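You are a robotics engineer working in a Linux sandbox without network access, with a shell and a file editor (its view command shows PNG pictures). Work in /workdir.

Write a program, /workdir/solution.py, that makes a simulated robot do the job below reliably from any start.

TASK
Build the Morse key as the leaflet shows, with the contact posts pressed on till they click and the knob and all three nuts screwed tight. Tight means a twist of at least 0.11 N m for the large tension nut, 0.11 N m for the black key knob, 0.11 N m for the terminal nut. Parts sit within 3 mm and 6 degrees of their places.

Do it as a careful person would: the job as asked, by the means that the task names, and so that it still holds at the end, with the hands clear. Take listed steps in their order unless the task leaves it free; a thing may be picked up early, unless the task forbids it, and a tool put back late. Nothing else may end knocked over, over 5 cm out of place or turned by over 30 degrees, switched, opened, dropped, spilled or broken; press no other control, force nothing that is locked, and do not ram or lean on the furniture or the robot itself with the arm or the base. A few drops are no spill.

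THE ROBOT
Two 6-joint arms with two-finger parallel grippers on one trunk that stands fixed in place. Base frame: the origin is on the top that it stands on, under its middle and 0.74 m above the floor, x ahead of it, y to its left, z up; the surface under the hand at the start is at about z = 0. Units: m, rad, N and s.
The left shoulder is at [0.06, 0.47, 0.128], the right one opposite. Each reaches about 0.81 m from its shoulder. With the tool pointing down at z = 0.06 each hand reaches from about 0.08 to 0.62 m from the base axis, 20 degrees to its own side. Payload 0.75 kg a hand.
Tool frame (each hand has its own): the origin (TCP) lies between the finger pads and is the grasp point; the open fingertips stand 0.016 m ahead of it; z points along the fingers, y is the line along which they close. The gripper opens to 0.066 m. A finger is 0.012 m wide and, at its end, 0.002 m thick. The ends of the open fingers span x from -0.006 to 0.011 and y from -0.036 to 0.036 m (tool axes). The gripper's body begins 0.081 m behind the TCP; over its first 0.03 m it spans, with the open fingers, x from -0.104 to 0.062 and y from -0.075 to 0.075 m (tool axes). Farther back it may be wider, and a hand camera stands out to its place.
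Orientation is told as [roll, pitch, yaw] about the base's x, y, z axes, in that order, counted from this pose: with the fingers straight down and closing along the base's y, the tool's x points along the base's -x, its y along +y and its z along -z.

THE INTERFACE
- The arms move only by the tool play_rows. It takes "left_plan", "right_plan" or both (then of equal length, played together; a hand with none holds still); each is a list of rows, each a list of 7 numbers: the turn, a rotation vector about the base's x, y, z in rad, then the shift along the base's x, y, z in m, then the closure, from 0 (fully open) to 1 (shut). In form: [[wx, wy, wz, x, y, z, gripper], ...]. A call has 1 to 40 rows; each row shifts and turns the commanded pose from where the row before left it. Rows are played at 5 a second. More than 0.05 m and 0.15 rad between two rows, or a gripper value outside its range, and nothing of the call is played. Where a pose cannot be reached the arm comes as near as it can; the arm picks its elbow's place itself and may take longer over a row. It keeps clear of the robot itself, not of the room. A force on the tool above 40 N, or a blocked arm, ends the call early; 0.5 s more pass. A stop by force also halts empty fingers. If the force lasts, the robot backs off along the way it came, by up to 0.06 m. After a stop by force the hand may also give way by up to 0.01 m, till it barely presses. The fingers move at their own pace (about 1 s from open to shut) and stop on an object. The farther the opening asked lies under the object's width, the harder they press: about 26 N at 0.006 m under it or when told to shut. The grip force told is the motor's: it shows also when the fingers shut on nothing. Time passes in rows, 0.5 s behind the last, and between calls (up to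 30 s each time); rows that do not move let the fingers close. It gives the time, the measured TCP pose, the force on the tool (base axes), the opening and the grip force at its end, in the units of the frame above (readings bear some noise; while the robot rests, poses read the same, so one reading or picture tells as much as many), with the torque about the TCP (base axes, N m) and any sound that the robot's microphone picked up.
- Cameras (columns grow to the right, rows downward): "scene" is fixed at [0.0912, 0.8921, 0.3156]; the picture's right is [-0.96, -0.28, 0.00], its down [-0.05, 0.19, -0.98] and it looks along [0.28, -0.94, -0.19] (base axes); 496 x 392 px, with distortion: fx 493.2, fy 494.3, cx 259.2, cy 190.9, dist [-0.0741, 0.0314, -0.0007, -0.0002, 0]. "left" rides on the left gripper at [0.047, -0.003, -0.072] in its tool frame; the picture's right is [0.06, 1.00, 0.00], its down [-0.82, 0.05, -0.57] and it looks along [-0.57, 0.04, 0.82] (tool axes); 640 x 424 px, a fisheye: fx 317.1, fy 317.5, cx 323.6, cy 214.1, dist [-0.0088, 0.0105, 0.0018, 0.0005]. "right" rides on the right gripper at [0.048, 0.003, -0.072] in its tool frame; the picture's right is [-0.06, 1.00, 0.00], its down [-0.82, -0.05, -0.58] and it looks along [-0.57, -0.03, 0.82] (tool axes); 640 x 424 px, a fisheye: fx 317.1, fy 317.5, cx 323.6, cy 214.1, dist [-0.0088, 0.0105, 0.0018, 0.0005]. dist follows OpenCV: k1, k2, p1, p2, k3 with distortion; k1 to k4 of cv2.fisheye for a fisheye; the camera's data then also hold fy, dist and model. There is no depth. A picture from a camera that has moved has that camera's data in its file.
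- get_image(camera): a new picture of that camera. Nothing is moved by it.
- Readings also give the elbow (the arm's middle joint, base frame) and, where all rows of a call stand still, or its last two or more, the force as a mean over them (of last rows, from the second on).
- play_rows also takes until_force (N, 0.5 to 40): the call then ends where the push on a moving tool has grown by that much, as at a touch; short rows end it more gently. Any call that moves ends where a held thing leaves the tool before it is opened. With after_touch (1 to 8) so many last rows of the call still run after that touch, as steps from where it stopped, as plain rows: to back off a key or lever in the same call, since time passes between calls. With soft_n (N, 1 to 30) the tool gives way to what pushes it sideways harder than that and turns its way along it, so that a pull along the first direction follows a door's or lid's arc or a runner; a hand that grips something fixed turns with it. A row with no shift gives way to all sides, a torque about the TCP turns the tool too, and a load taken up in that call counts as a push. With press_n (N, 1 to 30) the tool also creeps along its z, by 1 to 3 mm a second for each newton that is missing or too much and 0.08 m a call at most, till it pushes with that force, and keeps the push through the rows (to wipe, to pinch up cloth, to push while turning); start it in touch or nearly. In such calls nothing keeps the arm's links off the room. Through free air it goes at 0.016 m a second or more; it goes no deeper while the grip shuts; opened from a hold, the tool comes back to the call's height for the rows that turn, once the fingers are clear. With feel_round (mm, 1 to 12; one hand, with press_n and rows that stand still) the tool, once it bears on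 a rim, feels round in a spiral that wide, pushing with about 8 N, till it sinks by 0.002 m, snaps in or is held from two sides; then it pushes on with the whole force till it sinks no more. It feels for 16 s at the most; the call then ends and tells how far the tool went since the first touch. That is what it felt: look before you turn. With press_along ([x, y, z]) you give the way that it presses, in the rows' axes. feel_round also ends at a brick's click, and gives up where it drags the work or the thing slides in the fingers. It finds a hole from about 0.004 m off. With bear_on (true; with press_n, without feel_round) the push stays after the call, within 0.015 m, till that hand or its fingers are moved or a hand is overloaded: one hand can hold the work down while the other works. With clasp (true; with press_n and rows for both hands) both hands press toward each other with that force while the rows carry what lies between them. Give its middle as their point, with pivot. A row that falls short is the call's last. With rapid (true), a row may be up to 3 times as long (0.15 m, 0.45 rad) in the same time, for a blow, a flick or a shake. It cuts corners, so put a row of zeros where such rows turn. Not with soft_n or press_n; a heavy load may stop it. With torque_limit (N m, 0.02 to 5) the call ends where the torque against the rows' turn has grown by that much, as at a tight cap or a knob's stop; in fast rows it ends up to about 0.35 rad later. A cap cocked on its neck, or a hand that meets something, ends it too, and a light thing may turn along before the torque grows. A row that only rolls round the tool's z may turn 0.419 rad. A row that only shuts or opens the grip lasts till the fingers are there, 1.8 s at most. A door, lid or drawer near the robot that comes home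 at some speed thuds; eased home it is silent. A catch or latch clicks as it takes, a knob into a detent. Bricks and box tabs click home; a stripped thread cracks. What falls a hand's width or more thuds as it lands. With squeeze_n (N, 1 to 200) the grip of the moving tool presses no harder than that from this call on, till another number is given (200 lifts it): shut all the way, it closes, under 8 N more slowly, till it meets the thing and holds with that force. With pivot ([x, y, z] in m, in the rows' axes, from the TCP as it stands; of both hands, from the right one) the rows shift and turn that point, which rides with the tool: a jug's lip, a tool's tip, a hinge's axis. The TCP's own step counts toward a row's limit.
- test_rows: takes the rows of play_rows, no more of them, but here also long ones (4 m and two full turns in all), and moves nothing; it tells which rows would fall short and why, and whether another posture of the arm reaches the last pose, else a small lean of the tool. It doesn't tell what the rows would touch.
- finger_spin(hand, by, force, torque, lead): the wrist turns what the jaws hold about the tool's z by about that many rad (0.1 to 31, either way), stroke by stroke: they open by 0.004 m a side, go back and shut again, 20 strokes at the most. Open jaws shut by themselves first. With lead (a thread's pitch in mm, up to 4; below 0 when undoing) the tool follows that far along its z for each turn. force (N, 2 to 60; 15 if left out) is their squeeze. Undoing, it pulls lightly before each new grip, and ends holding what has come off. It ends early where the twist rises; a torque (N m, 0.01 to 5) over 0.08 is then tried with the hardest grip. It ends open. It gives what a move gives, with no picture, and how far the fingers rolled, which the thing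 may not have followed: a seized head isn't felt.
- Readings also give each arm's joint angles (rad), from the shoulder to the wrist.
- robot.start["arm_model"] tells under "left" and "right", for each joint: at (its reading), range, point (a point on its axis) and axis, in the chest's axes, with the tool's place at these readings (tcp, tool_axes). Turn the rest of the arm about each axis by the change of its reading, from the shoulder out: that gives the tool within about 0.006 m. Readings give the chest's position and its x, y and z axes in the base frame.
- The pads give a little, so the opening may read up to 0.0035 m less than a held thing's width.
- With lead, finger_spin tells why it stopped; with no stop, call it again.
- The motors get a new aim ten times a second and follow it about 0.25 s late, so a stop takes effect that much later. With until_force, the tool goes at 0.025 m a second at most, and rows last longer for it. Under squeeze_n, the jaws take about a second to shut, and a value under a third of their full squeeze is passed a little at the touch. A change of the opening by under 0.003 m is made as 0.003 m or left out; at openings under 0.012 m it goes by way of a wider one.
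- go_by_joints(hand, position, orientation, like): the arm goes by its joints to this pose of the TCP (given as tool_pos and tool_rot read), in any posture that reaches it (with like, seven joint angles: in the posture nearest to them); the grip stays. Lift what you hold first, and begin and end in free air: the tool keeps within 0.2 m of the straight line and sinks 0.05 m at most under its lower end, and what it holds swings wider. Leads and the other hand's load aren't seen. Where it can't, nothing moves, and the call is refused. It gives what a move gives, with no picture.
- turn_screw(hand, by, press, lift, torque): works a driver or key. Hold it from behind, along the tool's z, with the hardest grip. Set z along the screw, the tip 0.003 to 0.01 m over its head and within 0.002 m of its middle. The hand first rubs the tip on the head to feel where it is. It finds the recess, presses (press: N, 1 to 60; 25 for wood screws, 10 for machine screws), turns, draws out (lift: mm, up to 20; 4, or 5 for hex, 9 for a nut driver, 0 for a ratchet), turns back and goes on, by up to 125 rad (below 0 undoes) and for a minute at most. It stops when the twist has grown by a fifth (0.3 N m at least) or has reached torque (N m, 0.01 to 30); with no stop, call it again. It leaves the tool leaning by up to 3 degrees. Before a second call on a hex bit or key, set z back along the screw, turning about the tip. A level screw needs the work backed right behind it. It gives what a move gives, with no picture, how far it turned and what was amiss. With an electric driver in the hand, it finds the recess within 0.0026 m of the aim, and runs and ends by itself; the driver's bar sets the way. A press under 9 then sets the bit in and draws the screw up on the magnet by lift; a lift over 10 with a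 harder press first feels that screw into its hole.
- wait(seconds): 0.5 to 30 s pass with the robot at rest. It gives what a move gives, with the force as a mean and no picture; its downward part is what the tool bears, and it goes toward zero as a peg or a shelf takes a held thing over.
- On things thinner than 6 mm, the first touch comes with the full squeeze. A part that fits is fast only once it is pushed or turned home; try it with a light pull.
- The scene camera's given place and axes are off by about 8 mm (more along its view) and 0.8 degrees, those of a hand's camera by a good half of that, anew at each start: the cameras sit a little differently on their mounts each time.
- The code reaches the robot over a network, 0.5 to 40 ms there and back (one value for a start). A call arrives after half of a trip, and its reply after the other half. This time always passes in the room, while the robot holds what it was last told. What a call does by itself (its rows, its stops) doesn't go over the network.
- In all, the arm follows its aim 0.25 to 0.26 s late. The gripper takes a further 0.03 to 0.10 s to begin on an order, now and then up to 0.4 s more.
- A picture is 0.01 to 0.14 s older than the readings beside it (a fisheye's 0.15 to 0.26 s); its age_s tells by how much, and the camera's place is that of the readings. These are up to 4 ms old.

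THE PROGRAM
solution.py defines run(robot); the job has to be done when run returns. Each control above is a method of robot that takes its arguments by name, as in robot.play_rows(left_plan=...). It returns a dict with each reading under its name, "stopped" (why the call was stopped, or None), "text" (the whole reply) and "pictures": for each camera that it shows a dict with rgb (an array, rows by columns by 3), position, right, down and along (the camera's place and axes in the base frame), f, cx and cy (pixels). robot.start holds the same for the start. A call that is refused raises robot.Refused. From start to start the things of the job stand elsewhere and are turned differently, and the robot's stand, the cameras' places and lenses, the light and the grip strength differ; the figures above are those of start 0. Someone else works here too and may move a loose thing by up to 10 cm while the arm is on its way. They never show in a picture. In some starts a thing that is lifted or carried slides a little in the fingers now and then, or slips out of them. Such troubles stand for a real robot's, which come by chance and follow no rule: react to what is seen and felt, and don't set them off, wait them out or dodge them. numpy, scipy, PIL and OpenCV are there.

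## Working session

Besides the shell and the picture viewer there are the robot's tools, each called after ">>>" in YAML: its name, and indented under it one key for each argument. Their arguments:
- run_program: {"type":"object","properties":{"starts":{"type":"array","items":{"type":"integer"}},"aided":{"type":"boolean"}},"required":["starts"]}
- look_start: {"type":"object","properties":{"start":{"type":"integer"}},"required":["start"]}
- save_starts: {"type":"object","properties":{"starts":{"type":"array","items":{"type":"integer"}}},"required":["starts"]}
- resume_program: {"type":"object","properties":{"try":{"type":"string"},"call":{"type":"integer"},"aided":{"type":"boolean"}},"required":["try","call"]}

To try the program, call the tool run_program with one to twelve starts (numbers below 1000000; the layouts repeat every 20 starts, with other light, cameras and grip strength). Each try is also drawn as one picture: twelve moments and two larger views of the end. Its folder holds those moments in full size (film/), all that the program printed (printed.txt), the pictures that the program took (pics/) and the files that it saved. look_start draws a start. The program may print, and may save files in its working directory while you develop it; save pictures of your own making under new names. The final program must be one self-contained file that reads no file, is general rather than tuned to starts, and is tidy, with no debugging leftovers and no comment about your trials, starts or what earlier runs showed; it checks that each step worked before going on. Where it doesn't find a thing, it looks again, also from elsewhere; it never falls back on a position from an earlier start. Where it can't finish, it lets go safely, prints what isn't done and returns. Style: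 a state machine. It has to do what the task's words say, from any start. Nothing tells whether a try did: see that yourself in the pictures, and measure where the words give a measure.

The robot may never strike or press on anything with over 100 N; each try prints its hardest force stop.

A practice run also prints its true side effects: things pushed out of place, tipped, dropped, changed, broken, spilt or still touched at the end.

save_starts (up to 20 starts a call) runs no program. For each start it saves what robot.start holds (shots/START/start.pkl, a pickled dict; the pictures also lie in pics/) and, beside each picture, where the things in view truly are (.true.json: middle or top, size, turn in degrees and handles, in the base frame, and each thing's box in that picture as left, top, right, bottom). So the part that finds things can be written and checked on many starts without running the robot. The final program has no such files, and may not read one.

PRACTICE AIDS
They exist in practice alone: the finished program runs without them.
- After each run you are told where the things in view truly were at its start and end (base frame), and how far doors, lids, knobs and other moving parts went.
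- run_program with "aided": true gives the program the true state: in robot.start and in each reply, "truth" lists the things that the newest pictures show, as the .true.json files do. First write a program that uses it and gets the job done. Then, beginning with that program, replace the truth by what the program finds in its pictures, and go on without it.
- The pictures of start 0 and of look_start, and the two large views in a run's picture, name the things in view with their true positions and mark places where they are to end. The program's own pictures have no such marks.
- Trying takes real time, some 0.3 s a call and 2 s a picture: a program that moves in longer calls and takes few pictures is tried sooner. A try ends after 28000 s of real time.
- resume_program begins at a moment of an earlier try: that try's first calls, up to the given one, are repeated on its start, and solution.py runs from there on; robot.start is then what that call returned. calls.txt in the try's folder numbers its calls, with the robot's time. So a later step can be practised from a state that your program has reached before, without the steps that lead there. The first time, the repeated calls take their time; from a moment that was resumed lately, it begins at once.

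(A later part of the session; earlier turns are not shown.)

```bash
cd /workdir/src; cat g_*.py h_*.py i_*.py
```

```text
# --------------------------------------------------------------------------
# Finding the kit, and the camera's pose from it
# --------------------------------------------------------------------------


def locate_board(views):
    """The board's x, y and turn in the frame of the cameras' poses."""
    cell, half = 0.005, 130
    axis = (np.arange(2 * half + 1) - half) * cell
    x, y = np.meshgrid(axis, axis, indexing="ij")
    green, dark = np.zeros(x.shape, np.float32), np.zeros(x.shape, np.float32)
    for view in views:
        pixels = view.project(np.stack([x + 0.35, y, np.full(x.shape, 0.015)], -1))
        shown = view.shows(pixels) & (np.abs(x) < 0.25)
        colour = view.sample(view.rgb, pixels) + 4.0
        hue, light = np.log(colour[..., 1] / colour[..., 0]), np.log(colour.mean(-1))
        if shown.sum() > 200:
            green += shown * np.clip((hue - np.mean(np.percentile(hue[shown], (20, 90)))) / 0.08, -1, 1)
            dark += shown * np.clip((np.median(light[shown]) - light) / 0.4, 0, 1)
    best = (-np.inf, None)
    x, y = x[50:-50, 50:-50], y[50:-50, 50:-50]
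    for angle in np.arange(-20, 21, 4) * DEG:
        along, across = np.abs(x * math.cos(angle) + y * math.sin(angle)), np.abs(y * math.cos(angle) - x * math.sin(angle))
        on_board = np.maximum(along - BOARD_HALF[0], across - BOARD_HALF[1])
        on_base = np.maximum(along - BASE_HALF[0], across - BASE_HALF[1])
        edge = np.sign(on_board) * (np.abs(on_board) < 0.04)
        spot = 3.0 * (on_base < 0) - 1.5 * ((on_base > 0) & (on_base < 0.04))
        score = sum(cv2.matchTemplate(image, pattern.astype(np.float32), cv2.TM_CCORR)
                    for image, pattern in ((green, edge), (dark, spot)))
        i, j = np.unravel_index(score.argmax(), score.shape)
        best = max(best, (score[i, j], (0.35 + (i - 50) * cell, (j - 50) * cell, angle)))
    return best[1]


def register(view, screens=()):
    """Measure the poses of hand and base from a picture; screens are shapes that may hide the edges."""
    hand, calibration = view.hand, view.hand.calibration
    H = calibration.expect(hand, view.q)
    expected, tool, base = H @ calibration.cover @ H.T, calibration.tool(hand, view.q), calibration.numbers[BASE_PLACE].copy()
    variance = np.diag(expected)
    doubt = math.sqrt(variance[3:8].sum()) / max(0.08, (tool @ hand.mount)[2, 3]) + math.sqrt(variance[:3].sum())
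    spans = [span for span in (70, 30, 12) if span < 5 * doubt * view.focal[0]] + [6, 3]

    def place(x):
        local = inverse(moved(tool, x[:6]) @ hand.mount)
        return [local] + [local @ flat_pose(base + x[6:])] * 2

    def probe(poses, span):
        hiding = [(shape, poses[0] @ T) for shape, T in screens]
        return [Probes(view, BOARD, poses[0], span, greener_outside, hiding + [(BASE, poses[1]), (FIXTURES, poses[0])]),
                Probes(view, BASE, poses[1], span, darker_inside, hiding + [(FITTINGS, poses[1])]),
                Probes(view, FITTINGS, poses[1], span, brighter_inside, hiding, np.full(len(FITTINGS.edges), span < 15))]

    step, cover, support = adjust(probe, place, np.zeros(9), expected, spans)
    support = np.concatenate(support)
    sound = len(support) > 20 and support.mean() > 0.4
    if sound:
        calibration.learn(H, step, cover)
    view.camera = calibration.tool(hand, view.q) @ hand.mount
    return sound
# --------------------------------------------------------------------------
# Finding the loose parts
# --------------------------------------------------------------------------

# A tint is (log red/green, log blue/green), counted from the board's. Each colour spans a line between two tints.
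PAINT_TINTS = [((-0.05, 0.095), (-0.08, 0.2)), ((0.0, -0.33), (0.2, -0.78)), ((0.55, 0.06), (1.1, 0.15)),
               ((-0.5, -0.17), (-0.95, -0.42)), ((0.29, -0.03), (0.36, -0.05))]
GROUND_TINTS = [((0, 0), (-0.27, 0.05)), ((0, 0), (0.18, -0.18)), ((-0.14, 0.135), (-0.17, 0.135))]
TINT_STEP = 0.01


def paint_table():
    """For each tint, how surely it is each paint (0 to 255)."""
    tints = (np.indices((256, 256)).transpose(1, 2, 0) - 128) * TINT_STEP
    distances = []
    for a, b in np.array(PAINT_TINTS + GROUND_TINTS):
        share = np.clip((tints - a) @ (b - a) / ((b - a) @ (b - a)), 0, 1)
        distances.append(np.linalg.norm(tints - a - share[..., None] * (b - a), axis=-1))
    own = distances[:len(PAINT_TINTS)]
    others = [np.min(distances[:k] + distances[k + 1:], 0) for k in range(len(own))]
    return np.stack([255 * np.clip(0.5 + (b - a) / (b + a), 0, 1) for a, b in zip(own, others)], -1).astype(np.uint8)


PAINT_TABLE = paint_table()


def tones(rgb):
    """The tint and the log of the brightness."""
    logs = np.log(rgb + np.float32(6))
    return np.stack([logs[..., 0] - logs[..., 1], logs[..., 2] - logs[..., 1], logs.mean(-1)], -1)


def board_tone(view):
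    x, y = np.meshgrid(np.linspace(-0.13, 0.13, 40), np.linspace(-0.28, 0.28, 80))
    pixels = view.project(np.stack([x, y, np.full(x.shape, BOARD_TOP)], -1)[(np.abs(x) > 0.1) | (np.abs(y) > 0.075)])
    pixels = pixels[view.shows(pixels)]
    return np.median(tones(view.sample(view.rgb, pixels)), 0) if len(pixels) > 60 else None


def covered(view, things, margin):
    """The pixels that these shapes cover, and so many more all round."""
    image = np.zeros_like(view.free)
    for shape, T in things:
        for solid in shape.solids:
            points = apply(inverse(view.camera) @ T, np.vstack([solid.edges[:, 0], solid.corners]))
            pixels = view.pixels(points[points[:, 2] > 0.2 * np.linalg.norm(points, axis=1)])
            if len(pixels) > 2:
                cv2.fillConvexPoly(image, cv2.convexHull(np.round(pixels).astype(np.int32)), 1)
    return cv2.dilate(image, np.ones((2 * margin + 1,) * 2, np.uint8)) > 0


def sort_paints(view, white, known, base):
    """Give a view its paints, and the pixels that known things leave clear; on the black base only bright ones count."""
    tone = tones(cv2.GaussianBlur(view.rgb.astype(np.float32), (0, 0), 0.8)) - white
    index = np.clip(np.round(tone[..., :2] / TINT_STEP) + 128, 0, 255).astype(int)
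    view.white, view.paints = white, PAINT_TABLE[index[..., 0], index[..., 1]].transpose(2, 0, 1).copy()
    clear = (view.free > 0) & ~covered(view, known, 3)
    face = clear & covered(view, [(BASE_FACE, base)], 0)
    bright = tone[..., 2] > np.median(tone[face, 2]) + 0.35 if face.any() else face
    view.clear = np.uint8(clear & (~covered(view, [(BASE, base)], 2) | face & bright))


def find_leaflet(views):
    place = lambda x: [inverse(view.camera) @ flat_pose(x) for view in views]
    probe = lambda poses, span: [Probes(view, LEAFLET, local, span, greener_outside) for view, local in zip(views, poses)]
    found = adjust(probe, place, (BOARD_HALF[0] + 0.035, 0, 0), np.array([0.015, 0.05, 2 * DEG]), (70, 30, 10, 4))[0]
    return flat_pose(found - X * 1.5 * MM)


def find_blobs(views, terrain, searched):
    """The patches of each paint at the places that are to be searched, as points two millimetres apart."""
    x, y = np.meshgrid(np.arange(-0.27, 0.24, 2 * MM), np.arange(-0.45, 0.45, 2 * MM), indexing="ij")
    points = np.stack([x, y, 0 * x], -1)
    points[..., 2] = np.minimum(terrain.under(points), BASE_TOP) + 7 * MM
    votes, total = np.zeros((len(PAINT_TINTS),) + x.shape), np.full(x.shape, 0.33 ** -4)
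    for view in views:
        pixels = view.project(points)
        weight = view.sample(view.clear, pixels) / np.square(np.square(points - view.camera[:3, 3]).sum(-1))
        votes += [weight * view.sample(paint, pixels) / 255 for paint in view.paints]
        total += weight
    for paint, share in enumerate(votes / total * searched(points)):
        labels, _ = ndimage.label(ndimage.gaussian_filter(share, 0.7) > 0.36)
        for label in np.flatnonzero(np.bincount(labels.ravel())[1:] >= 8) + 1:
            yield paint, points[labels == label]


def nearest_views(views, centre, reach):
    """The two to four views that show a spot best."""
    around = centre + reach * np.array([0 * X, X, -X, Y, -Y])
    shown = [np.mean(2 * v.sample(v.clear, v.project(around)) + v.shows(v.project(around))) for v in views]
    worth = [share ** 2 / norm(centre - view.camera[:3, 3]) for share, view in zip(shown, views)]
    return [views[k] for k, least in zip(np.argsort(worth)[::-1], (0, 0.02, 0.62, 0.62)) if worth[k] >= least * max(worth)]


WALL, TOP, HOLE = 1, 2, 3


class Patch:
    """One paint round a spot as several views show it, laid flat on a level."""

    def __init__(self, views, paint, centre, half):
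        self.views, self.centre, self.cell = views, centre, max(0.6 * MM, half / 85)
        self.middle, self.most = round(half / self.cell), round(0.009 / self.cell)
        offsets = (np.indices((2 * self.middle + 1,) * 2)[::-1].transpose(1, 2, 0) - self.middle) * self.cell
        pixels = [view.project(centre + np.dstack([offsets, 0 * offsets[..., 0]])) for view in views]
        self.clear = np.array([view.sample(view.clear, p) for view, p in zip(views, pixels)], np.float32)
        self.paint = self.clear * np.float32([view.sample(view.paints[paint], p) / 255 for view, p in zip(views, pixels)])
        self.tones = np.array([tones(view.sample(view.rgb, p)) - view.white for view, p in zip(views, pixels)])

    def draw(self, shape, poses):
        """For each view, what shows where: holes, faces that mirror the sky, and walls that may mirror the ground."""
        images = np.zeros(self.paint.shape, np.uint8)
        for view, T, image in zip(self.views, poses, images):
            eye, own_eye = view.camera[:3, 3], apply(inverse(T), view.camera[:3, 3])

            def fill(points, value):
                rays = apply(T, points) - eye
                cast = (eye + rays * (self.centre[2] - eye[2]) / rays[:, 2:] - self.centre)[:, :2] / self.cell + self.middle
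                cv2.fillConvexPoly(image, cv2.convexHull(np.round(cast * 8).astype(np.int32)), value, cv2.LINE_4, 3)

            for solid in sorted(shape.solids, key=lambda s: -norm(s.corners.mean(0) - own_eye)):
                fill(solid.corners, WALL)
                sight = unit(own_eye - solid.spots)
                facing = (sight * solid.normals).sum(1, keepdims=True)
                skyward = np.flatnonzero((facing[:, 0] > 0) & ((2 * facing * solid.normals - sight) @ T[2, :3] > 0.1))
                if len(skyward):
                    fill(np.vstack([solid.faces[k] for k in skyward]), TOP)
            for mouth in shape.rims:
                if unit(own_eye - mouth[0, 0]) @ mouth[0, 2] > 0.35:
                    fill(mouth[:, 0], HOLE)
        return images

    def best_shift(self, shape, T):
        """How much paint and little else a shape can cover when shifted, and its pose then."""
        most = self.most
        images = self.draw(shape, [T] * len(self.views))[:, most:-most, most:-most]
        gain = sum(cv2.matchTemplate(np.dstack([paint, paint - clear]), np.float32([[0, 0], [1, 0.25], [1, 1], [1, 0]])[image], cv2.TM_CCORR)
                   for paint, clear, image in zip(self.paint, self.clear, images))
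        row, column = np.unravel_index(gain.argmax(), gain.shape)
        return gain.max(), shifted(T, np.array([column - most, row - most, 0]) * self.cell)

    def widened(self, masks, by):
        wide = 2 * round(by / self.cell) + 1
        return ndimage.maximum_filter(masks, (1, wide, wide))

    def agreement(self, kind, poses):
        """How well a part's outlines, holes and tone agree with the pictures (about 1 at best)."""
        images = self.draw(kind.shape, poses)
        inside, holes = images > 0, (images == HOLE) & (self.clear > 0)
        lacking = ((self.clear - self.paint) * np.array([0, 0.25, 0.35 if kind is SPRING else 1, 0])[images]).sum()
        score = (self.paint * inside).sum() / ((self.paint * self.widened(inside, 5 * MM)).sum() + lacking + 30)
        for light, hole, rim_ in zip(self.tones[..., 2], holes, self.widened(holes, 2 * MM) & inside & ~holes & (self.clear > 0)):
            if min(hole.sum(), rim_.sum()) > 3:
                score += np.clip(np.median(light[rim_]) - np.percentile(light[hole], 35) - 0.2, -0.3, 0.3) * 0.5 / len(images)
        tops = (images == TOP) & (self.paint > 0.5)
        if kind.tone and tops.any():
            score -= 0.02 * np.minimum(np.square((np.median(self.tones[tops], 0)[1:] - kind.tone) / (0.03, 0.3)), 9).sum()
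        return score


def resting_poses(kind, centre, direction, levels):
    """The ways in which a part may lie about here, each with whether it then rests on one level alone."""
    if kind is LEVER:
        turns = [(about(2, direction + end + d * DEG) @ about(0, roll * DEG), roll == 0)
                 for end in (0, math.pi) for d in (-4, 0, 4) for roll in (0, -30, 30)]
    else:
        tilts = {tilt: 16 if kind.round else 24 for tilt in kind.rests}
        if len(levels) > 1:
            tilts.update({tilt: 12 for tilt in (25, 55, 125, 155) if tilt < max(kind.rests)})
        turns = [(about(2, math.tau * k / count) @ about(1, tilt * DEG), tilt in kind.rests)
                 for tilt, count in tilts.items() for k in range(1 if kind.round and tilt % 180 == 0 else count)]
    underside = kind.shape.solids[0].corners if kind is LEVER else kind.shape.corners
    for (R, flat), level in itertools.product(turns, levels):
        yield pose(np.r_[(centre - R @ kind.middle)[:2], level - (underside @ R[2]).min()], R), flat


def fit_part(views, kind, T, spread, spans=(7, 3), screens=(), start=np.zeros(6)):
    """Fit a part to the edges, expected at T and first tried a step from there; each view may be a little off, most in depth.

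    Returns the part's pose, its pose for each view, and the edges' support.
    """
    centred, back = T @ pose(kind.middle), pose(-kind.middle)
    eyes = inverse(np.array([view.camera for view in views]))
    sights = [centred[:3, 3] - view.camera[:3, 3] for view in views]
    frames = np.array([norm(sight) * turn_onto(Z, unit(sight)) for sight in sights])
    sideways = 0.004 if len(views) > 1 else 1e-5
    each = lambda x: shifted(moved(centred, x[:6]) @ back, (frames @ x[6:].reshape(-1, 3, 1))[..., 0])
    hiding = [[(shape, eye @ place) for shape, place in screens] for eye in eyes]
    probe = lambda poses, span: [Probes(view, kind.shape, local, span, screens=own)
                                 for view, local, own in zip(views, poses, hiding)]
    spread = np.r_[spread, [sideways, sideways, 0.012] * len(views)]
    first = np.r_[start, np.zeros(3 * len(views))]
    step, _, support = adjust(probe, lambda x: eyes @ each(x), first, spread, spans, 0 * first)
    support = np.concatenate(support)
    return moved(centred, step[:6]) @ back, each(step), support.sum() / (len(support) + 3)


LEVELS = (0.0, BOARD_TOP, 0.018, BASE_TOP)
FLAT = np.array([0.2 * DEG, 0.2 * DEG, 8 * DEG, 2.5 * MM, 2.5 * MM, 0.15 * MM])
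LEANING = np.r_[[8 * DEG] * 3, [2.5 * MM] * 3]
NEARLY = np.array([0.3 * DEG, 0.3 * DEG, 4 * DEG, 2.5 * MM, 2.5 * MM, 0.3 * MM])


def recognise(views, kind, centre, direction, terrain):
    """The best pose of a part of this kind at a spot, with its score."""
    reach = max(kind.radius, kind.height / 2) + 0.006
    if kind is LEVER:
        heights = terrain.under(centre + np.outer(np.linspace(-reach, reach, 40), heading(direction)))
        heights = heights[heights >= heights[17:23].min()]
    else:
        heights = terrain.under(centre + np.vstack([circle(share * reach, np.zeros(3)) for share in (0.3, 0.6, 1)]))
    levels = [level for level in LEVELS if np.abs(heights - level).min() < 0.6 * MM] or [BOARD_TOP]
    patch = Patch(nearest_views(views, centre, 0.7 * kind.radius), kind.paint, centre, 0.016 + 1.15 * max(kind.radius, kind.height))
    trials = []
    for T, flat in resting_poses(kind, centre, direction, levels):
        gain, T = patch.best_shift(kind.shape, T)
        trials.append((gain - 2 * abs(gain) * terrain.unrest(kind, T) - 0.1 * abs(gain) * (not flat), T, flat))
    trials.sort(key=lambda trial: -trial[0])
    best, tried = (-1.0, trials[0][1]), []
    for gain, T, flat in trials:
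        if len(tried) > 8 or gain < 0.55 * trials[0][0] or any(alike(kind, T, other) for other in tried):
            continue
        tried.append(T)
        for spread, penalty in [(FLAT, 0)] * flat + [(LEANING, 0.07)] * (len(levels) > 1 or not flat):
            found, poses, support = fit_part(patch.views, kind, T, spread, (12, 6, 3) if kind is LEVER else (8, 5, 3))
            score = patch.agreement(kind, poses) + 0.5 * (support - 0.6) - penalty - terrain.unrest(kind, found)
            if score > best[0]:
                best = (score, found)
    return best


def confirm(view, kind, T):
    """The score and pose of a part that is expected close to pose T."""
    patch = Patch([view], kind.paint, apply(T, kind.middle), 0.016 + 1.15 * max(kind.radius, kind.height))
    options = []
    for start in (T, patch.best_shift(kind.shape, T)[1]):
        found, poses, support = fit_part([view], kind, start, NEARLY, (12, 6, 3))
        options.append((patch.agreement(kind, poses) + 0.5 * (support - 0.6), found))
    return max(options, key=lambda option: option[0])


def alike(kind, A, B):
    cosine = A[:3, 2] @ B[:3, 2]
    same_way = max(cosine, -cosine * kind.two_way) > 0.88 and (kind.round or A[:3, 0] @ B[:3, 0] > 0.88)
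    return same_way and abs(apply(A, kind.middle)[2] - apply(B, kind.middle)[2]) < 0.005
# --------------------------------------------------------------------------
# Room for the hand: the heights of things, and ways over them
# --------------------------------------------------------------------------

# What to keep clear sideways and upward (mm). Each point of the hand needs one margin and would like the next.
MARGINS = [(1, 0.8), (3, 1.8), (6, 4), (12, 9)]


def grid(xs, ys, zs):
    return np.stack(np.meshgrid(xs, ys, zs), -1).reshape(-1, 3) * MM


def finger_points():
    rows = []
    for back in (0, 3, 7, 12, 18, 25, 33, 42, 52, 62, 72):
        share = back / 72
        xs = np.linspace(-1.8 - 25.5 * share, 8.3 + 15 * share, 3 if back < 10 else 4)
        rows.append(grid(xs, (7 * share, 1.15 + 29.5 * share), 16 - back))
    return np.vstack(rows + [grid((17, 27), (7, 18, 29), (-39, -49))])


FINGER_POINTS = finger_points()
BODY_POINTS = np.vstack([grid((-32, -2, 28), np.linspace(-75, 75, 9), (-76, -110)), grid((45, 67), (-16, 0, 16), (-70, -95)),
                         grid(np.linspace(-110, -50, 5), (-24, -8, 8, 24), -100), grid(-110, (-24, 0, 24), (-125, -150)),
                         grid((-45, 45), (-45, 0, 45), (-150, -200, -250))])


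def hand_points(gap):
    """Points on the hand, and the margin that each needs."""
    side = FINGER_POINTS + Y * gap / 2
    points = np.vstack([side, side * (1, -1, 1), BODY_POINTS])
    return points, np.digitize(-points[:, 2], (-0.006, 0.019))


class Terrain:
    """The heights of things over the table, a millimetre to a cell."""

    CORNER, SIZE = np.array([-0.47, -0.55]), np.array([810, 1100])

    def __init__(self, things, beneath=None):
        self.heights = np.zeros(self.SIZE, np.float32) if beneath is None else beneath.heights.copy()
        for shape, T in things:
            for solid in shape.solids:
                self._add(solid, T)
        self.padded = np.array([np.float16(cv2.dilate(self.heights, np.ones((2 * side + 1,) * 2, np.uint8)) + up * MM)
                                for side, up in MARGINS])

    def _add(self, solid, T):
        cells = np.array(self.cells(apply(T, solid.corners)))
        (i0, j0), (i1, j1) = cells.min(1), cells.max(1) + 1
        x, y = (np.ogrid[i0:i1, j0:j1][k] * MM + self.CORNER[k] + MM / 2 for k in (0, 1))
        top, bottom = np.inf, -np.inf
        for normal, spot in zip(solid.normals @ T[:3, :3].T, apply(T, solid.spots)):
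            slope = normal[2] if abs(normal[2]) > 1e-6 else 1e-6
            level = (normal @ spot - normal[0] * x - normal[1] * y) / slope
            top, bottom = (np.minimum(top, level), bottom) if slope > 0 else (top, np.maximum(bottom, level))
        self.heights[i0:i1, j0:j1] = np.maximum(self.heights[i0:i1, j0:j1], np.where(top >= bottom, top, 0))

    def cells(self, points):
        return tuple(((points[..., k] - self.CORNER[k]) / MM).astype(int).clip(0, self.SIZE[k] - 1) for k in (0, 1))

    def under(self, points):
        return self.heights[self.cells(points)].astype(float)

    def depths(self, poses, points, margins):
        """How deep each point reaches into its margin, for each pose."""
        world = points @ np.swapaxes(poses[:, :3, :3], 1, 2) + poses[:, None, :3, 3]
        return self.padded[(margins,) + self.cells(world)] - world[..., 2]

    def crowding(self, poses, points, margins):
        """A cost for each pose: small where wished margins are missing, large where needed ones are."""
        needed, wished = self.depths(poses, points, margins).max(1), self.depths(poses, points, margins + 1)
        lacking = sum(np.clip(wished[:, margins == k].max(1) / (2 * MM), 0, 1) for k in set(margins))
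        return lacking + (needed > 0) * (15 + needed / MM)

    def unrest(self, kind, T):
        """A penalty for a part that floats or sinks in."""
        points = apply(T, kind.points)
        under = np.array([self.under(points + 1.5 * MM * way) for way in (X, -X, Y, -Y)])
        floating, sunk = (points[:, 2] - under.max(0)).min(), (under.min(0) - points[:, 2]).max()
        return np.clip(25 * (max(floating, sunk) - MM), 0, 0.2)


def travel(hand, goal, terrain, load=np.zeros((0, 3))):
    """Move to a pose by the shortest of a few ways that keeps hand and load clear; tells whether it arrived."""
    def angles(T, height):
        return np.clip(hand.angles(shifted(T, Z * max(0, height - T[2, 3]))), LOWEST_ANGLES - 0.1, HIGHEST_ANGLES + 0.1)

    points = np.vstack([hand_points(max(hand.gap, OPEN * (1 - hand.closure)))[0], load])
    best = (np.inf, None)
    for height in (0, 0.06, 0.085, 0.11, 0.135, 0.17, 0.21):
        stops = [hand.q, angles(hand.tool, height) if height > hand.tool[2, 3] else hand.q, angles(goal, height), angles(goal, 0)]
        path, cost = [], 0.0
        for a, b in zip(stops, stops[1:]):
            if norm(b - a) < 1e-6:
                continue
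            fine = np.linspace(a, b, int(np.abs(b - a)[:5].sum() / 0.04 + abs(b - a)[5] / 0.2) + 3)
            poses = np.array([hand.calibration.tool(hand, q) for q in fine])
            steps = np.array([step_between(A, B) for A, B in zip(poses, poses[1:])])
            rows = np.r_[0, np.maximum(np.linalg.norm(steps[:, :3], axis=1) / 0.13, np.linalg.norm(steps[:, 3:], axis=1) / 0.036).cumsum()]
            path += [a + (b - a) * share for share in np.interp(np.linspace(0, rows[-1], math.ceil(rows[-1]) + 1)[1:], rows, np.linspace(0, 1, len(rows)))]
            depths = [terrain.depths(poses, points, np.full(len(points), k)).max(1)[1:] > 0 for k in (1, 3)]
            cost += (1 + 2000 * depths[0] + 60 * depths[1]) @ np.diff(rows)
        best = min(best, (cost, path), key=lambda option: option[0])
        if cost < 1.01 * len(path):
            break
    path = best[1]
    if path:
        before = path[-2] if len(path) > 1 else hand.q
        hand.drive(path[:-1] + [0.3 * before + 0.7 * path[-1], path[-1]], rest=2)
    return norm(hand.tool[:3, 3] - goal[:3, 3]) < 0.02
```

```bash
cd /workdir/src; cat j_*.py k_*.py
```

```text
# --------------------------------------------------------------------------
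# Planning: how to take a part, and whether it can go straight to its place
# --------------------------------------------------------------------------

FIT, STAND, LAY = range(3)
ONE_MORE_PASS = 7.0
ROOMY, WIDE, NARROW = 0.016, 0.011, 0.007


def spins(count, axis=2):
    return pose(R=about(axis, np.arange(count) * 2 * math.pi / count))


def hold_at(point, lean, yaw=0.0, depth=3.5):
    """The tool's pose in a part's frame, with the pads round a point of it and the tips so far (mm) past it."""
    return pose(point, tool_axes(yaw, lean)) @ pose(-np.array([1.5 + 1.7 * abs(math.sin(lean)), 0, 16 - depth]) * MM)


def holds(kind):
    """All ways to hold a part, with their leans and costs."""
    found = []
    along = [(x * MM, yaw) for x in (-3, -8, 2, -14, 7) for yaw in (0, math.pi)] if kind is LEVER else [(0, 0)]
    for lean in np.r_[np.arange(-180, 180, 6), -3, 3] * DEG:
        for (x, yaw), (rank, height) in itertools.product(along, enumerate(kind.heights)):
            for depth, extra in [(3.5, 0), (1.5, 2)][:1 + int(abs(math.sin(lean)) > 0.5)]:
                cost = 0.6 * rank + extra + (x / 0.01) ** 2 + min(1, (lean / (12 * DEG)) ** 2)
                found.append((hold_at((x, 0, height), lean, yaw, depth), lean, cost))
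    return [np.array(column) for column in zip(*found)]


def same_poses(kind, T):
    """The poses that put a part's shape just where T does."""
    if not kind.round:
        return T @ spins(1 if kind is LEVER else 2)
    if abs(T[2, 2]) < 0.99:
        T = T @ pose(R=about(2, math.atan2(T[2, 1], T[2, 0])))
    poses = T @ spins(36)
    return np.concatenate([poses, poses @ pose(Z * kind.height, about(0, math.pi))]) if kind.two_way else poses


Move = collections.namedtuple("Move", "cost hand part hold gap goal purpose")
NO_MOVE = Move(np.inf, *[None] * 6)


class Planner:
    """Chooses one pass for a part: onto its seat, or to a free spot, standing or lying, from where it gets on better."""

    def __init__(self, hands, terrain, kind, seat, rise):
        self.hands, self.terrain, self.kind, self.rise = hands, terrain, kind, rise
        self.holds, self.leans, self.hold_costs = holds(kind)
        self.seat_turns, self.choices = same_poses(kind, np.eye(4))[:36], None
        self.seats = seat @ self.seat_turns
        self.seat_costs = {hand: np.array([self.seat_cost(hand, hold) if abs(lean) <= kind.most_lean + 1e-6 else np.full(len(self.seats), np.inf)
                                           for hold, lean in zip(self.holds, self.leans)]) for hand in hands}

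    def cost(self, hand, tools, gap, bias=0.0, most=400):
        """What speaks against each tool pose; only the most promising are tried for room."""
        cost = np.where(tools[..., 2, 2] < -0.5, bias + np.square(tools[..., 2, 1] / 0.25), np.inf)
        hopeful = np.isfinite(cost) & (np.abs(tools[..., 2, 1]) < 0.63)
        cost[~hopeful] = np.inf
        cost[hopeful] += hand.strain(tools[hopeful])
        flat = cost.reshape(-1)
        order = np.argsort(flat)[:np.isfinite(flat).sum()]
        flat[order[most:]] = np.inf
        for some in np.array_split(order[:most], 1 + min(most, len(order)) // 400):
            flat[some] += self.terrain.crowding(tools.reshape(-1, 4, 4)[some], *hand_points(self.kind.width + gap))
        return cost

    def seat_cost(self, hand, hold):
        tools = self.seats @ hold
        return self.cost(hand, tools, NARROW, hand.strain(shifted(tools, Z * (self.rise + 0.004))) / 2)

    def free_spots(self, turns, near):
        """Poses of the part, turned in these ways, on bare stretches of the board; those far from near cost more."""
        places = grid(np.arange(-112, 113, 28), np.arange(-270, 271, 30), 0)
        lowest = (self.kind.shape.corners @ turns[:, 2, :3].T).min(0)
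        poses = shifted(turns, places[:, None] - turns[:, :3, :3] @ self.kind.middle * (1, 1, 0) + Z * (BOARD_TOP - lowest)[:, None]).reshape(-1, 4, 4)
        points = self.kind.points[::3] @ np.swapaxes(poses[:, :3, :3], 1, 2) + poses[:, None, :3, 3]
        bare = (self.terrain.padded[3][self.terrain.cells(points)] < BOARD_TOP + (MARGINS[3][1] + 0.1) * MM).all(1)
        poses = poses[bare & (np.abs(points[..., :2]) < BOARD_HALF - 0.012).all((1, 2))]
        return poses, 4 * (np.linalg.norm(poses[:, :2, 3] - near[:2], axis=1) + np.linalg.norm(poses[:, :2, 3], axis=1))

    def onward_cost(self, poses, leans, hand_costs):
        """The cost of taking the part again from each of these poses with one of these leans."""
        again = np.array([hold_at(self.kind.middle * (1, 1, 0) + Z * self.kind.heights[0], lean, yaw) for lean, yaw in leans])
        return np.min([self.cost(hand, poses[:, None] @ again, WIDE, extra, 4000).min(1) for hand, extra in hand_costs.items()], 0)

    def goals(self, near):
        """For standing and for lying: the poses to choose from, and what is still to come from each."""
        kind = self.kind
        fitting = {hand: (costs.min(1) + self.hold_costs).min() for hand, costs in self.seat_costs.items()}
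        poses, costs = self.free_spots(spins(1 if kind.round else 12), near)
        costs += ONE_MORE_PASS + self.onward_cost(poses, [(0, k * math.pi / 4) for k in range(0, 8, 1 if kind.round else 4)], fitting)
        if kind.round:
            poses, costs = (poses[:, None] @ spins(18)).reshape(-1, 4, 4), np.repeat(costs, 18)
        goals = {STAND: (poses, costs)}
        if kind not in (LEVER, PLATE):
            poses, costs = self.free_spots(spins(12) @ pose(R=about(1, math.pi / 2)), near)
            standing = {hand: min(cost, min(fitting.values()) + 2) for hand, cost in fitting.items()}
            costs += 2 * ONE_MORE_PASS + 2 + self.onward_cost(poses, [(-38 * DEG, math.pi), (52 * DEG, 0)], standing)
            goals[LAY] = (np.concatenate([poses, poses @ spins(2)[1]]), np.tile(costs, 2))
        return goals

    def fitting(self, move, seat_costs):
        """The move that takes the part, so gripped, to its seat; its goal counts from the seat."""
        return move._replace(cost=move.cost + seat_costs.min(), goal=self.seat_turns[seat_costs.argmin()], purpose=FIT)

    def putting_down(self, move, best):
        """A move that takes the part, so gripped, to a free spot, if it is better than the best so far."""
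        self.choices = self.choices or self.goals(move.part[:3, 3])
        for purpose, (poses, onward) in self.choices.items():
            for drop, extra in ((0.5 * MM, 0), (2.5 * MM, 1.5)):
                bias = np.where(move.cost + extra + onward < best.cost, move.cost + extra + onward, np.inf)
                costs = self.cost(move.hand, shifted(poses @ move.hold, Z * drop), NARROW, bias, 150)
                if len(costs) and costs.min() < best.cost:
                    best = move._replace(cost=costs.min(), goal=shifted(poses[costs.argmin()], Z * drop), purpose=purpose)
        return best

    def plan(self, T, whim):
        """The best pass for the part at pose T; whim(shape) stirs the costs after passes that failed."""
        parts = same_poses(self.kind, T)
        tools = parts[:, None] @ self.holds
        takes = []
        for hand, (gap, extra) in itertools.product(self.hands, [(WIDE, 0), (NARROW, 1)]):
            costs = self.cost(hand, tools, gap, self.hold_costs + extra + whim(tools.shape[:2]), 4000)
            takes += [(Move(costs[i, k], hand, parts[i], self.holds[k], gap, None, None), k)
                      for k, i in enumerate(costs.argmin(0)) if np.isfinite(costs[i, k])]
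        takes.sort(key=lambda take: take[0].cost)
        best = min([NO_MOVE] + [self.fitting(move, self.seat_costs[move.hand][k]) for move, k in takes], key=lambda move: move.cost)
        least, tried = min(costs.min() for costs in self.seat_costs.values()) + ONE_MORE_PASS, set()
        for move, k in takes:
            if move.cost + least < best.cost and (move.hand, k) not in tried:
                tried.add((move.hand, k))
                best = self.putting_down(move, best)
        return best

    def plan_on(self, move, may_fit):
        """The best way on for a part that is in the hand already."""
        move = move._replace(cost=0.0)
        may_fit = may_fit and angle_between(move.hold[:3, 2], -Z) < self.kind.most_lean + 5 * DEG
        return self.putting_down(move, self.fitting(move, self.seat_cost(move.hand, move.hold)) if may_fit else NO_MOVE)


def between_fingers(kind, held):
    """A part's pose in the tool's frame once the shut fingers have centred it and squared it up."""
    grip = apply(inverse(held), PADS) * ((0, 0, 1) if kind.round else (1, 0, 1))
    facing = unit(Y - held[:3, 2] * held[1, 2]) if kind.round else held[:3, 1] * np.sign(held[1, 1])
    return pose(apply(held, grip) * (1, 0, 1), turn_onto(facing, Y) @ held[:3, :3]) @ pose(-grip)


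def upright_tool(hand, point, roll):
    """A pose at a point with the last joint at roll, as nearly upright as the arm's reach allows."""
    outward = unit((point - apply(hand.calibration.robot(), hand.arm.shoulder)) * (1, 1, 0))
    for lean in np.arange(12) * DEG:
        T = pose(point, tool_axes(math.atan2(outward[1], outward[0]), lean))
        q = hand.angles(T @ pose(-PADS))
        if hand.calibration.true_angles(hand, q)[2] > 0.58:
            break
    return T @ pose(R=about(2, roll - q[5]))


def outlook(hands, terrain, centre, wish, distance, in_use):
    """A hand, and a pose from which its camera sees a point as nearly as may be from the wished direction."""
    turns = np.array([about(2, yaw) @ about(0, side * DEG) @ tool_axes(0, lean * DEG) for yaw in np.arange(18) * math.pi / 9
                      for side in (0, -20, 20) for lean in (-30, -15, 0, 12, 24, 36)])
    tools = pose(centre, turns) @ pose(-Z * distance)
    options = []
    for hand in hands:
        eye = hand.mount[:3, 3] - Z * distance
        sight = Z * distance + np.outer(np.linspace(0.3, 0.9, 12), eye)
        points, margins = hand_points(OPEN)
        cost = (hand.strain(tools) + 6 * (1 - turns @ unit(eye) @ unit(wish)) + np.square(turns[:, 2, 1] / 0.5)
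                + terrain.crowding(tools, np.vstack([points, sight]), np.full(len(points) + len(sight), 2))
                + 0.08 * np.abs(hand.calibration.rough_angles(hand, tools) - hand.q).sum(1))
        options.append((cost.min() + 0.7 * (hand is not in_use), hand, tools[cost.argmin()]))
    return min(options, key=lambda option: option[0])[1:]
# --------------------------------------------------------------------------
# What is known about the things on the table
# --------------------------------------------------------------------------

LEAST_SCORE, SURE_SCORE = 0.3, 0.5
LEVER_PLAY = np.array([0.5 * DEG, 0.4 * DEG, 2 * DEG, 0.7 * MM, 0.7 * MM, 0.3 * MM])


class Spot:
    """Something loose on the table, with its best pose and score as each kind of part of its paint."""

    def __init__(self, paint):
        self.paint, self.centre, self.direction = paint, None, 0.0
        self.fits, self.kind, self.inspected = {}, None, False

    @property
    def pose(self):
        return self.fits[self.kind][1]

    def judge(self, views, kinds, terrain, least):
        """Tells whether it may be one of these kinds."""
        fits = {kind: recognise(views, kind, self.centre, self.direction, terrain) for kind in kinds if kind.paint == self.paint}
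        self.fits = {kind: fit for kind, fit in fits.items() if fit[0] > least}
        self.kind = max(self.fits, key=lambda kind: fits[kind][0], default=None)
        return self.kind is not None

    def move_to(self, points):
        way = np.linalg.eigh(np.cov(points[:, :2].T))[1][:, 1]
        self.centre, self.direction = points.mean(0), math.atan2(way[1], way[0])

    def settle_as(self, kind):
        """Take the pose found for this kind as the spot's own."""
        T = self.fits[kind][1]
        way = T[:3, 2] if kind.round else T[:3, 0]
        self.kind, self.centre = kind, apply(T, kind.middle)
        if abs(way[2]) < 0.9:
            self.direction = math.atan2(way[1], way[0])

    @classmethod
    def of_part(cls, kind, T):
        spot = cls(kind.paint)
        spot.fits = {kind: (1.0, T)}
        spot.settle_as(kind)
        return spot


class Bench:
    def __init__(self, calibration, hands):
        self.calibration, self.hands = calibration, hands
        self.leaflet, self.lever_play = flat_pose((BOARD_HALF[0] + 0.02, 0, 0)), np.eye(4)
        self.spots, self.fitted, self.clutter = [], [], []
        self.room, self.stray = None, None

    def surroundings(self):
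        shoulders = [self.calibration.robot() @ pose(hand.arm.shoulder * (1, 1, 0)) for hand in self.hands]
        return [(LEAFLET, self.leaflet), (LABELS, np.eye(4))] + [(SHOULDER, T) for T in shoulders]

    def furnish(self):
        still = [(shape, np.eye(4)) for shape in [BOARD, FIXTURES] + self.clutter]
        self.room = Terrain(still + self.surroundings() + [(TRUNK, self.calibration.robot())])

    def seat(self, step):
        return self.calibration.base() @ (self.lever_play if step.with_lever else np.eye(4)) @ step.place

    def mounted(self):
        """The shapes of the fitted parts, with their poses."""
        return [(step.kind.shape, self.seat(step)) for step in self.fitted]

    def ground(self):
        return Terrain([(BASE, self.calibration.base())], self.room)

    def terrain(self, without=None):
        key = [(shape, self.calibration.base()) for shape in (BASE, FITTINGS)] + self.mounted()
        return Terrain(key + [(spot.kind.shape, spot.pose) for spot in self.spots if spot is not without], self.room)

    def study(self, view, screens=()):
        """Measure a picture's camera pose and sort its paints."""
        view.hand.mask_fingers(view)
        register(view, self.mounted() + list(screens))
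        self.paint(view)
        return view

    def paint(self, view):
        white = board_tone(view)
        view.hand.white = view.hand.white if white is None else white
        base = self.calibration.base()
        sort_paints(view, view.hand.white, self.surroundings() + [(FITTINGS, base), (MARKINGS, base)] + self.mounted(), base)

    def follow_lever(self, view, screens):
        """The fitted lever has some play, so its pose is measured anew."""
        base, place = self.calibration.base(), LEVER_STEP.place
        kind = LEVER_WITH_PLATE if any(step.kind is PLATE for step in self.fitted) else LEVER
        screens = screens + [(step.kind.shape, self.seat(step)) for step in self.fitted if not step.with_lever]
        trials = [fit_part([view], kind, base @ place, LEVER_PLAY, (8, 5, 3), screens, np.r_[Z * yaw * DEG, 0, 0, 0])
                  for yaw in (0, -3, 3)]
        found, _, support = max(trials, key=lambda trial: trial[2])
        if support > 0.35:
            self.lever_play = inverse(base) @ found @ inverse(place)

    def on_base(self, points):
        return (np.abs(apply(inverse(self.calibration.base()), points)[..., :2]) < BASE_HALF).all(-1)

    def blobs(self, views, ground):
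        """The base's top is searched only while a part has gone astray."""
        return find_blobs(views, ground, lambda points: ~self.on_base(points) | (self.stray is not None))

    def review(self, spot, views, kinds, least):
        """Judge a spot again from close views; tells whether a part is still there."""
        ground = self.ground()
        near = [points for paint, points in self.blobs(views, ground) if paint == spot.paint and len(points) < 1600
                and np.linalg.norm((points - spot.centre)[:, :2], axis=1).min() < 0.012]
        if near:
            points = min(near, key=lambda points: norm((points.mean(0) - spot.centre)[:2]))
            if norm((points.mean(0) - spot.centre)[:2]) > 0.006 or spot.kind is LEVER:
                spot.move_to(points)
        spot.inspected = bool(near) and spot.judge(views, kinds, ground, least)
        if spot.inspected:
            spot.settle_as(spot.kind)
            self.spots = [other for other in self.spots if other is spot or norm(other.centre - spot.centre) > 0.008]
        return spot.inspected

    def take_stock(self, views, kinds):
        """Find all loose parts of these kinds; large things of a part's paint are kept as clutter."""
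        self.spots, self.clutter = [], []
        self.furnish()
        ground = self.ground()
        for paint, points in sorted(self.blobs(views, ground), key=lambda blob: -len(blob[1])):
            spot = Spot(paint)
            spot.move_to(points)
            likely = [self.stray] if self.on_base(spot.centre) else kinds
            if len(points) > 800:
                outline = cv2.convexHull(np.float32(points[:, :2] / MM))[:, 0]
                if paint != GREY:
                    self.clutter.append(Shape([Solid(np.insert(outline, 2, 0, 1), np.insert(outline, 2, 70, 1), 50)]))
            elif all(likely) and not self.on_lever(spot) and spot.judge(views, likely, ground, LEAST_SCORE):
                self.spots.append(spot)
        self.furnish()

    def add_fitted(self, step, T):
        if step.kind is LEVER:
            self.lever_play = inverse(self.calibration.base()) @ T @ inverse(step.place)
        self.fitted.append(step)
        self.spots, self.stray = [spot for spot in self.spots if not self.on_base(spot.centre)], None

    def on_lever(self, spot):
        """Whether a spot is only the loose lever's axle or stud."""
        steel = grid(LEVER_AXLE, (-12, 12), 5).tolist() + [np.array([LEVER_STUD, 0, 15]) * MM]
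        return any(np.linalg.norm((apply(s.pose, steel) - spot.centre)[:, :2], axis=1).min() < 0.009
                   for s in self.spots if s.kind is LEVER)

    def assign(self, kinds):
        """Share the spots out among the parts still wanted; returns the spots of each part or None."""
        scores = np.array([[s.fits.get(kind, (LEAST_SCORE,))[0] for s in self.spots] for kind in kinds]).reshape(len(kinds), -1)
        found = [None] * len(kinds)
        for k, i in zip(*linear_sum_assignment(scores, maximize=True)):
            if scores[k, i] > LEAST_SCORE:
                found[k] = self.spots[i]
                found[k].settle_as(kinds[k])
        return found
```

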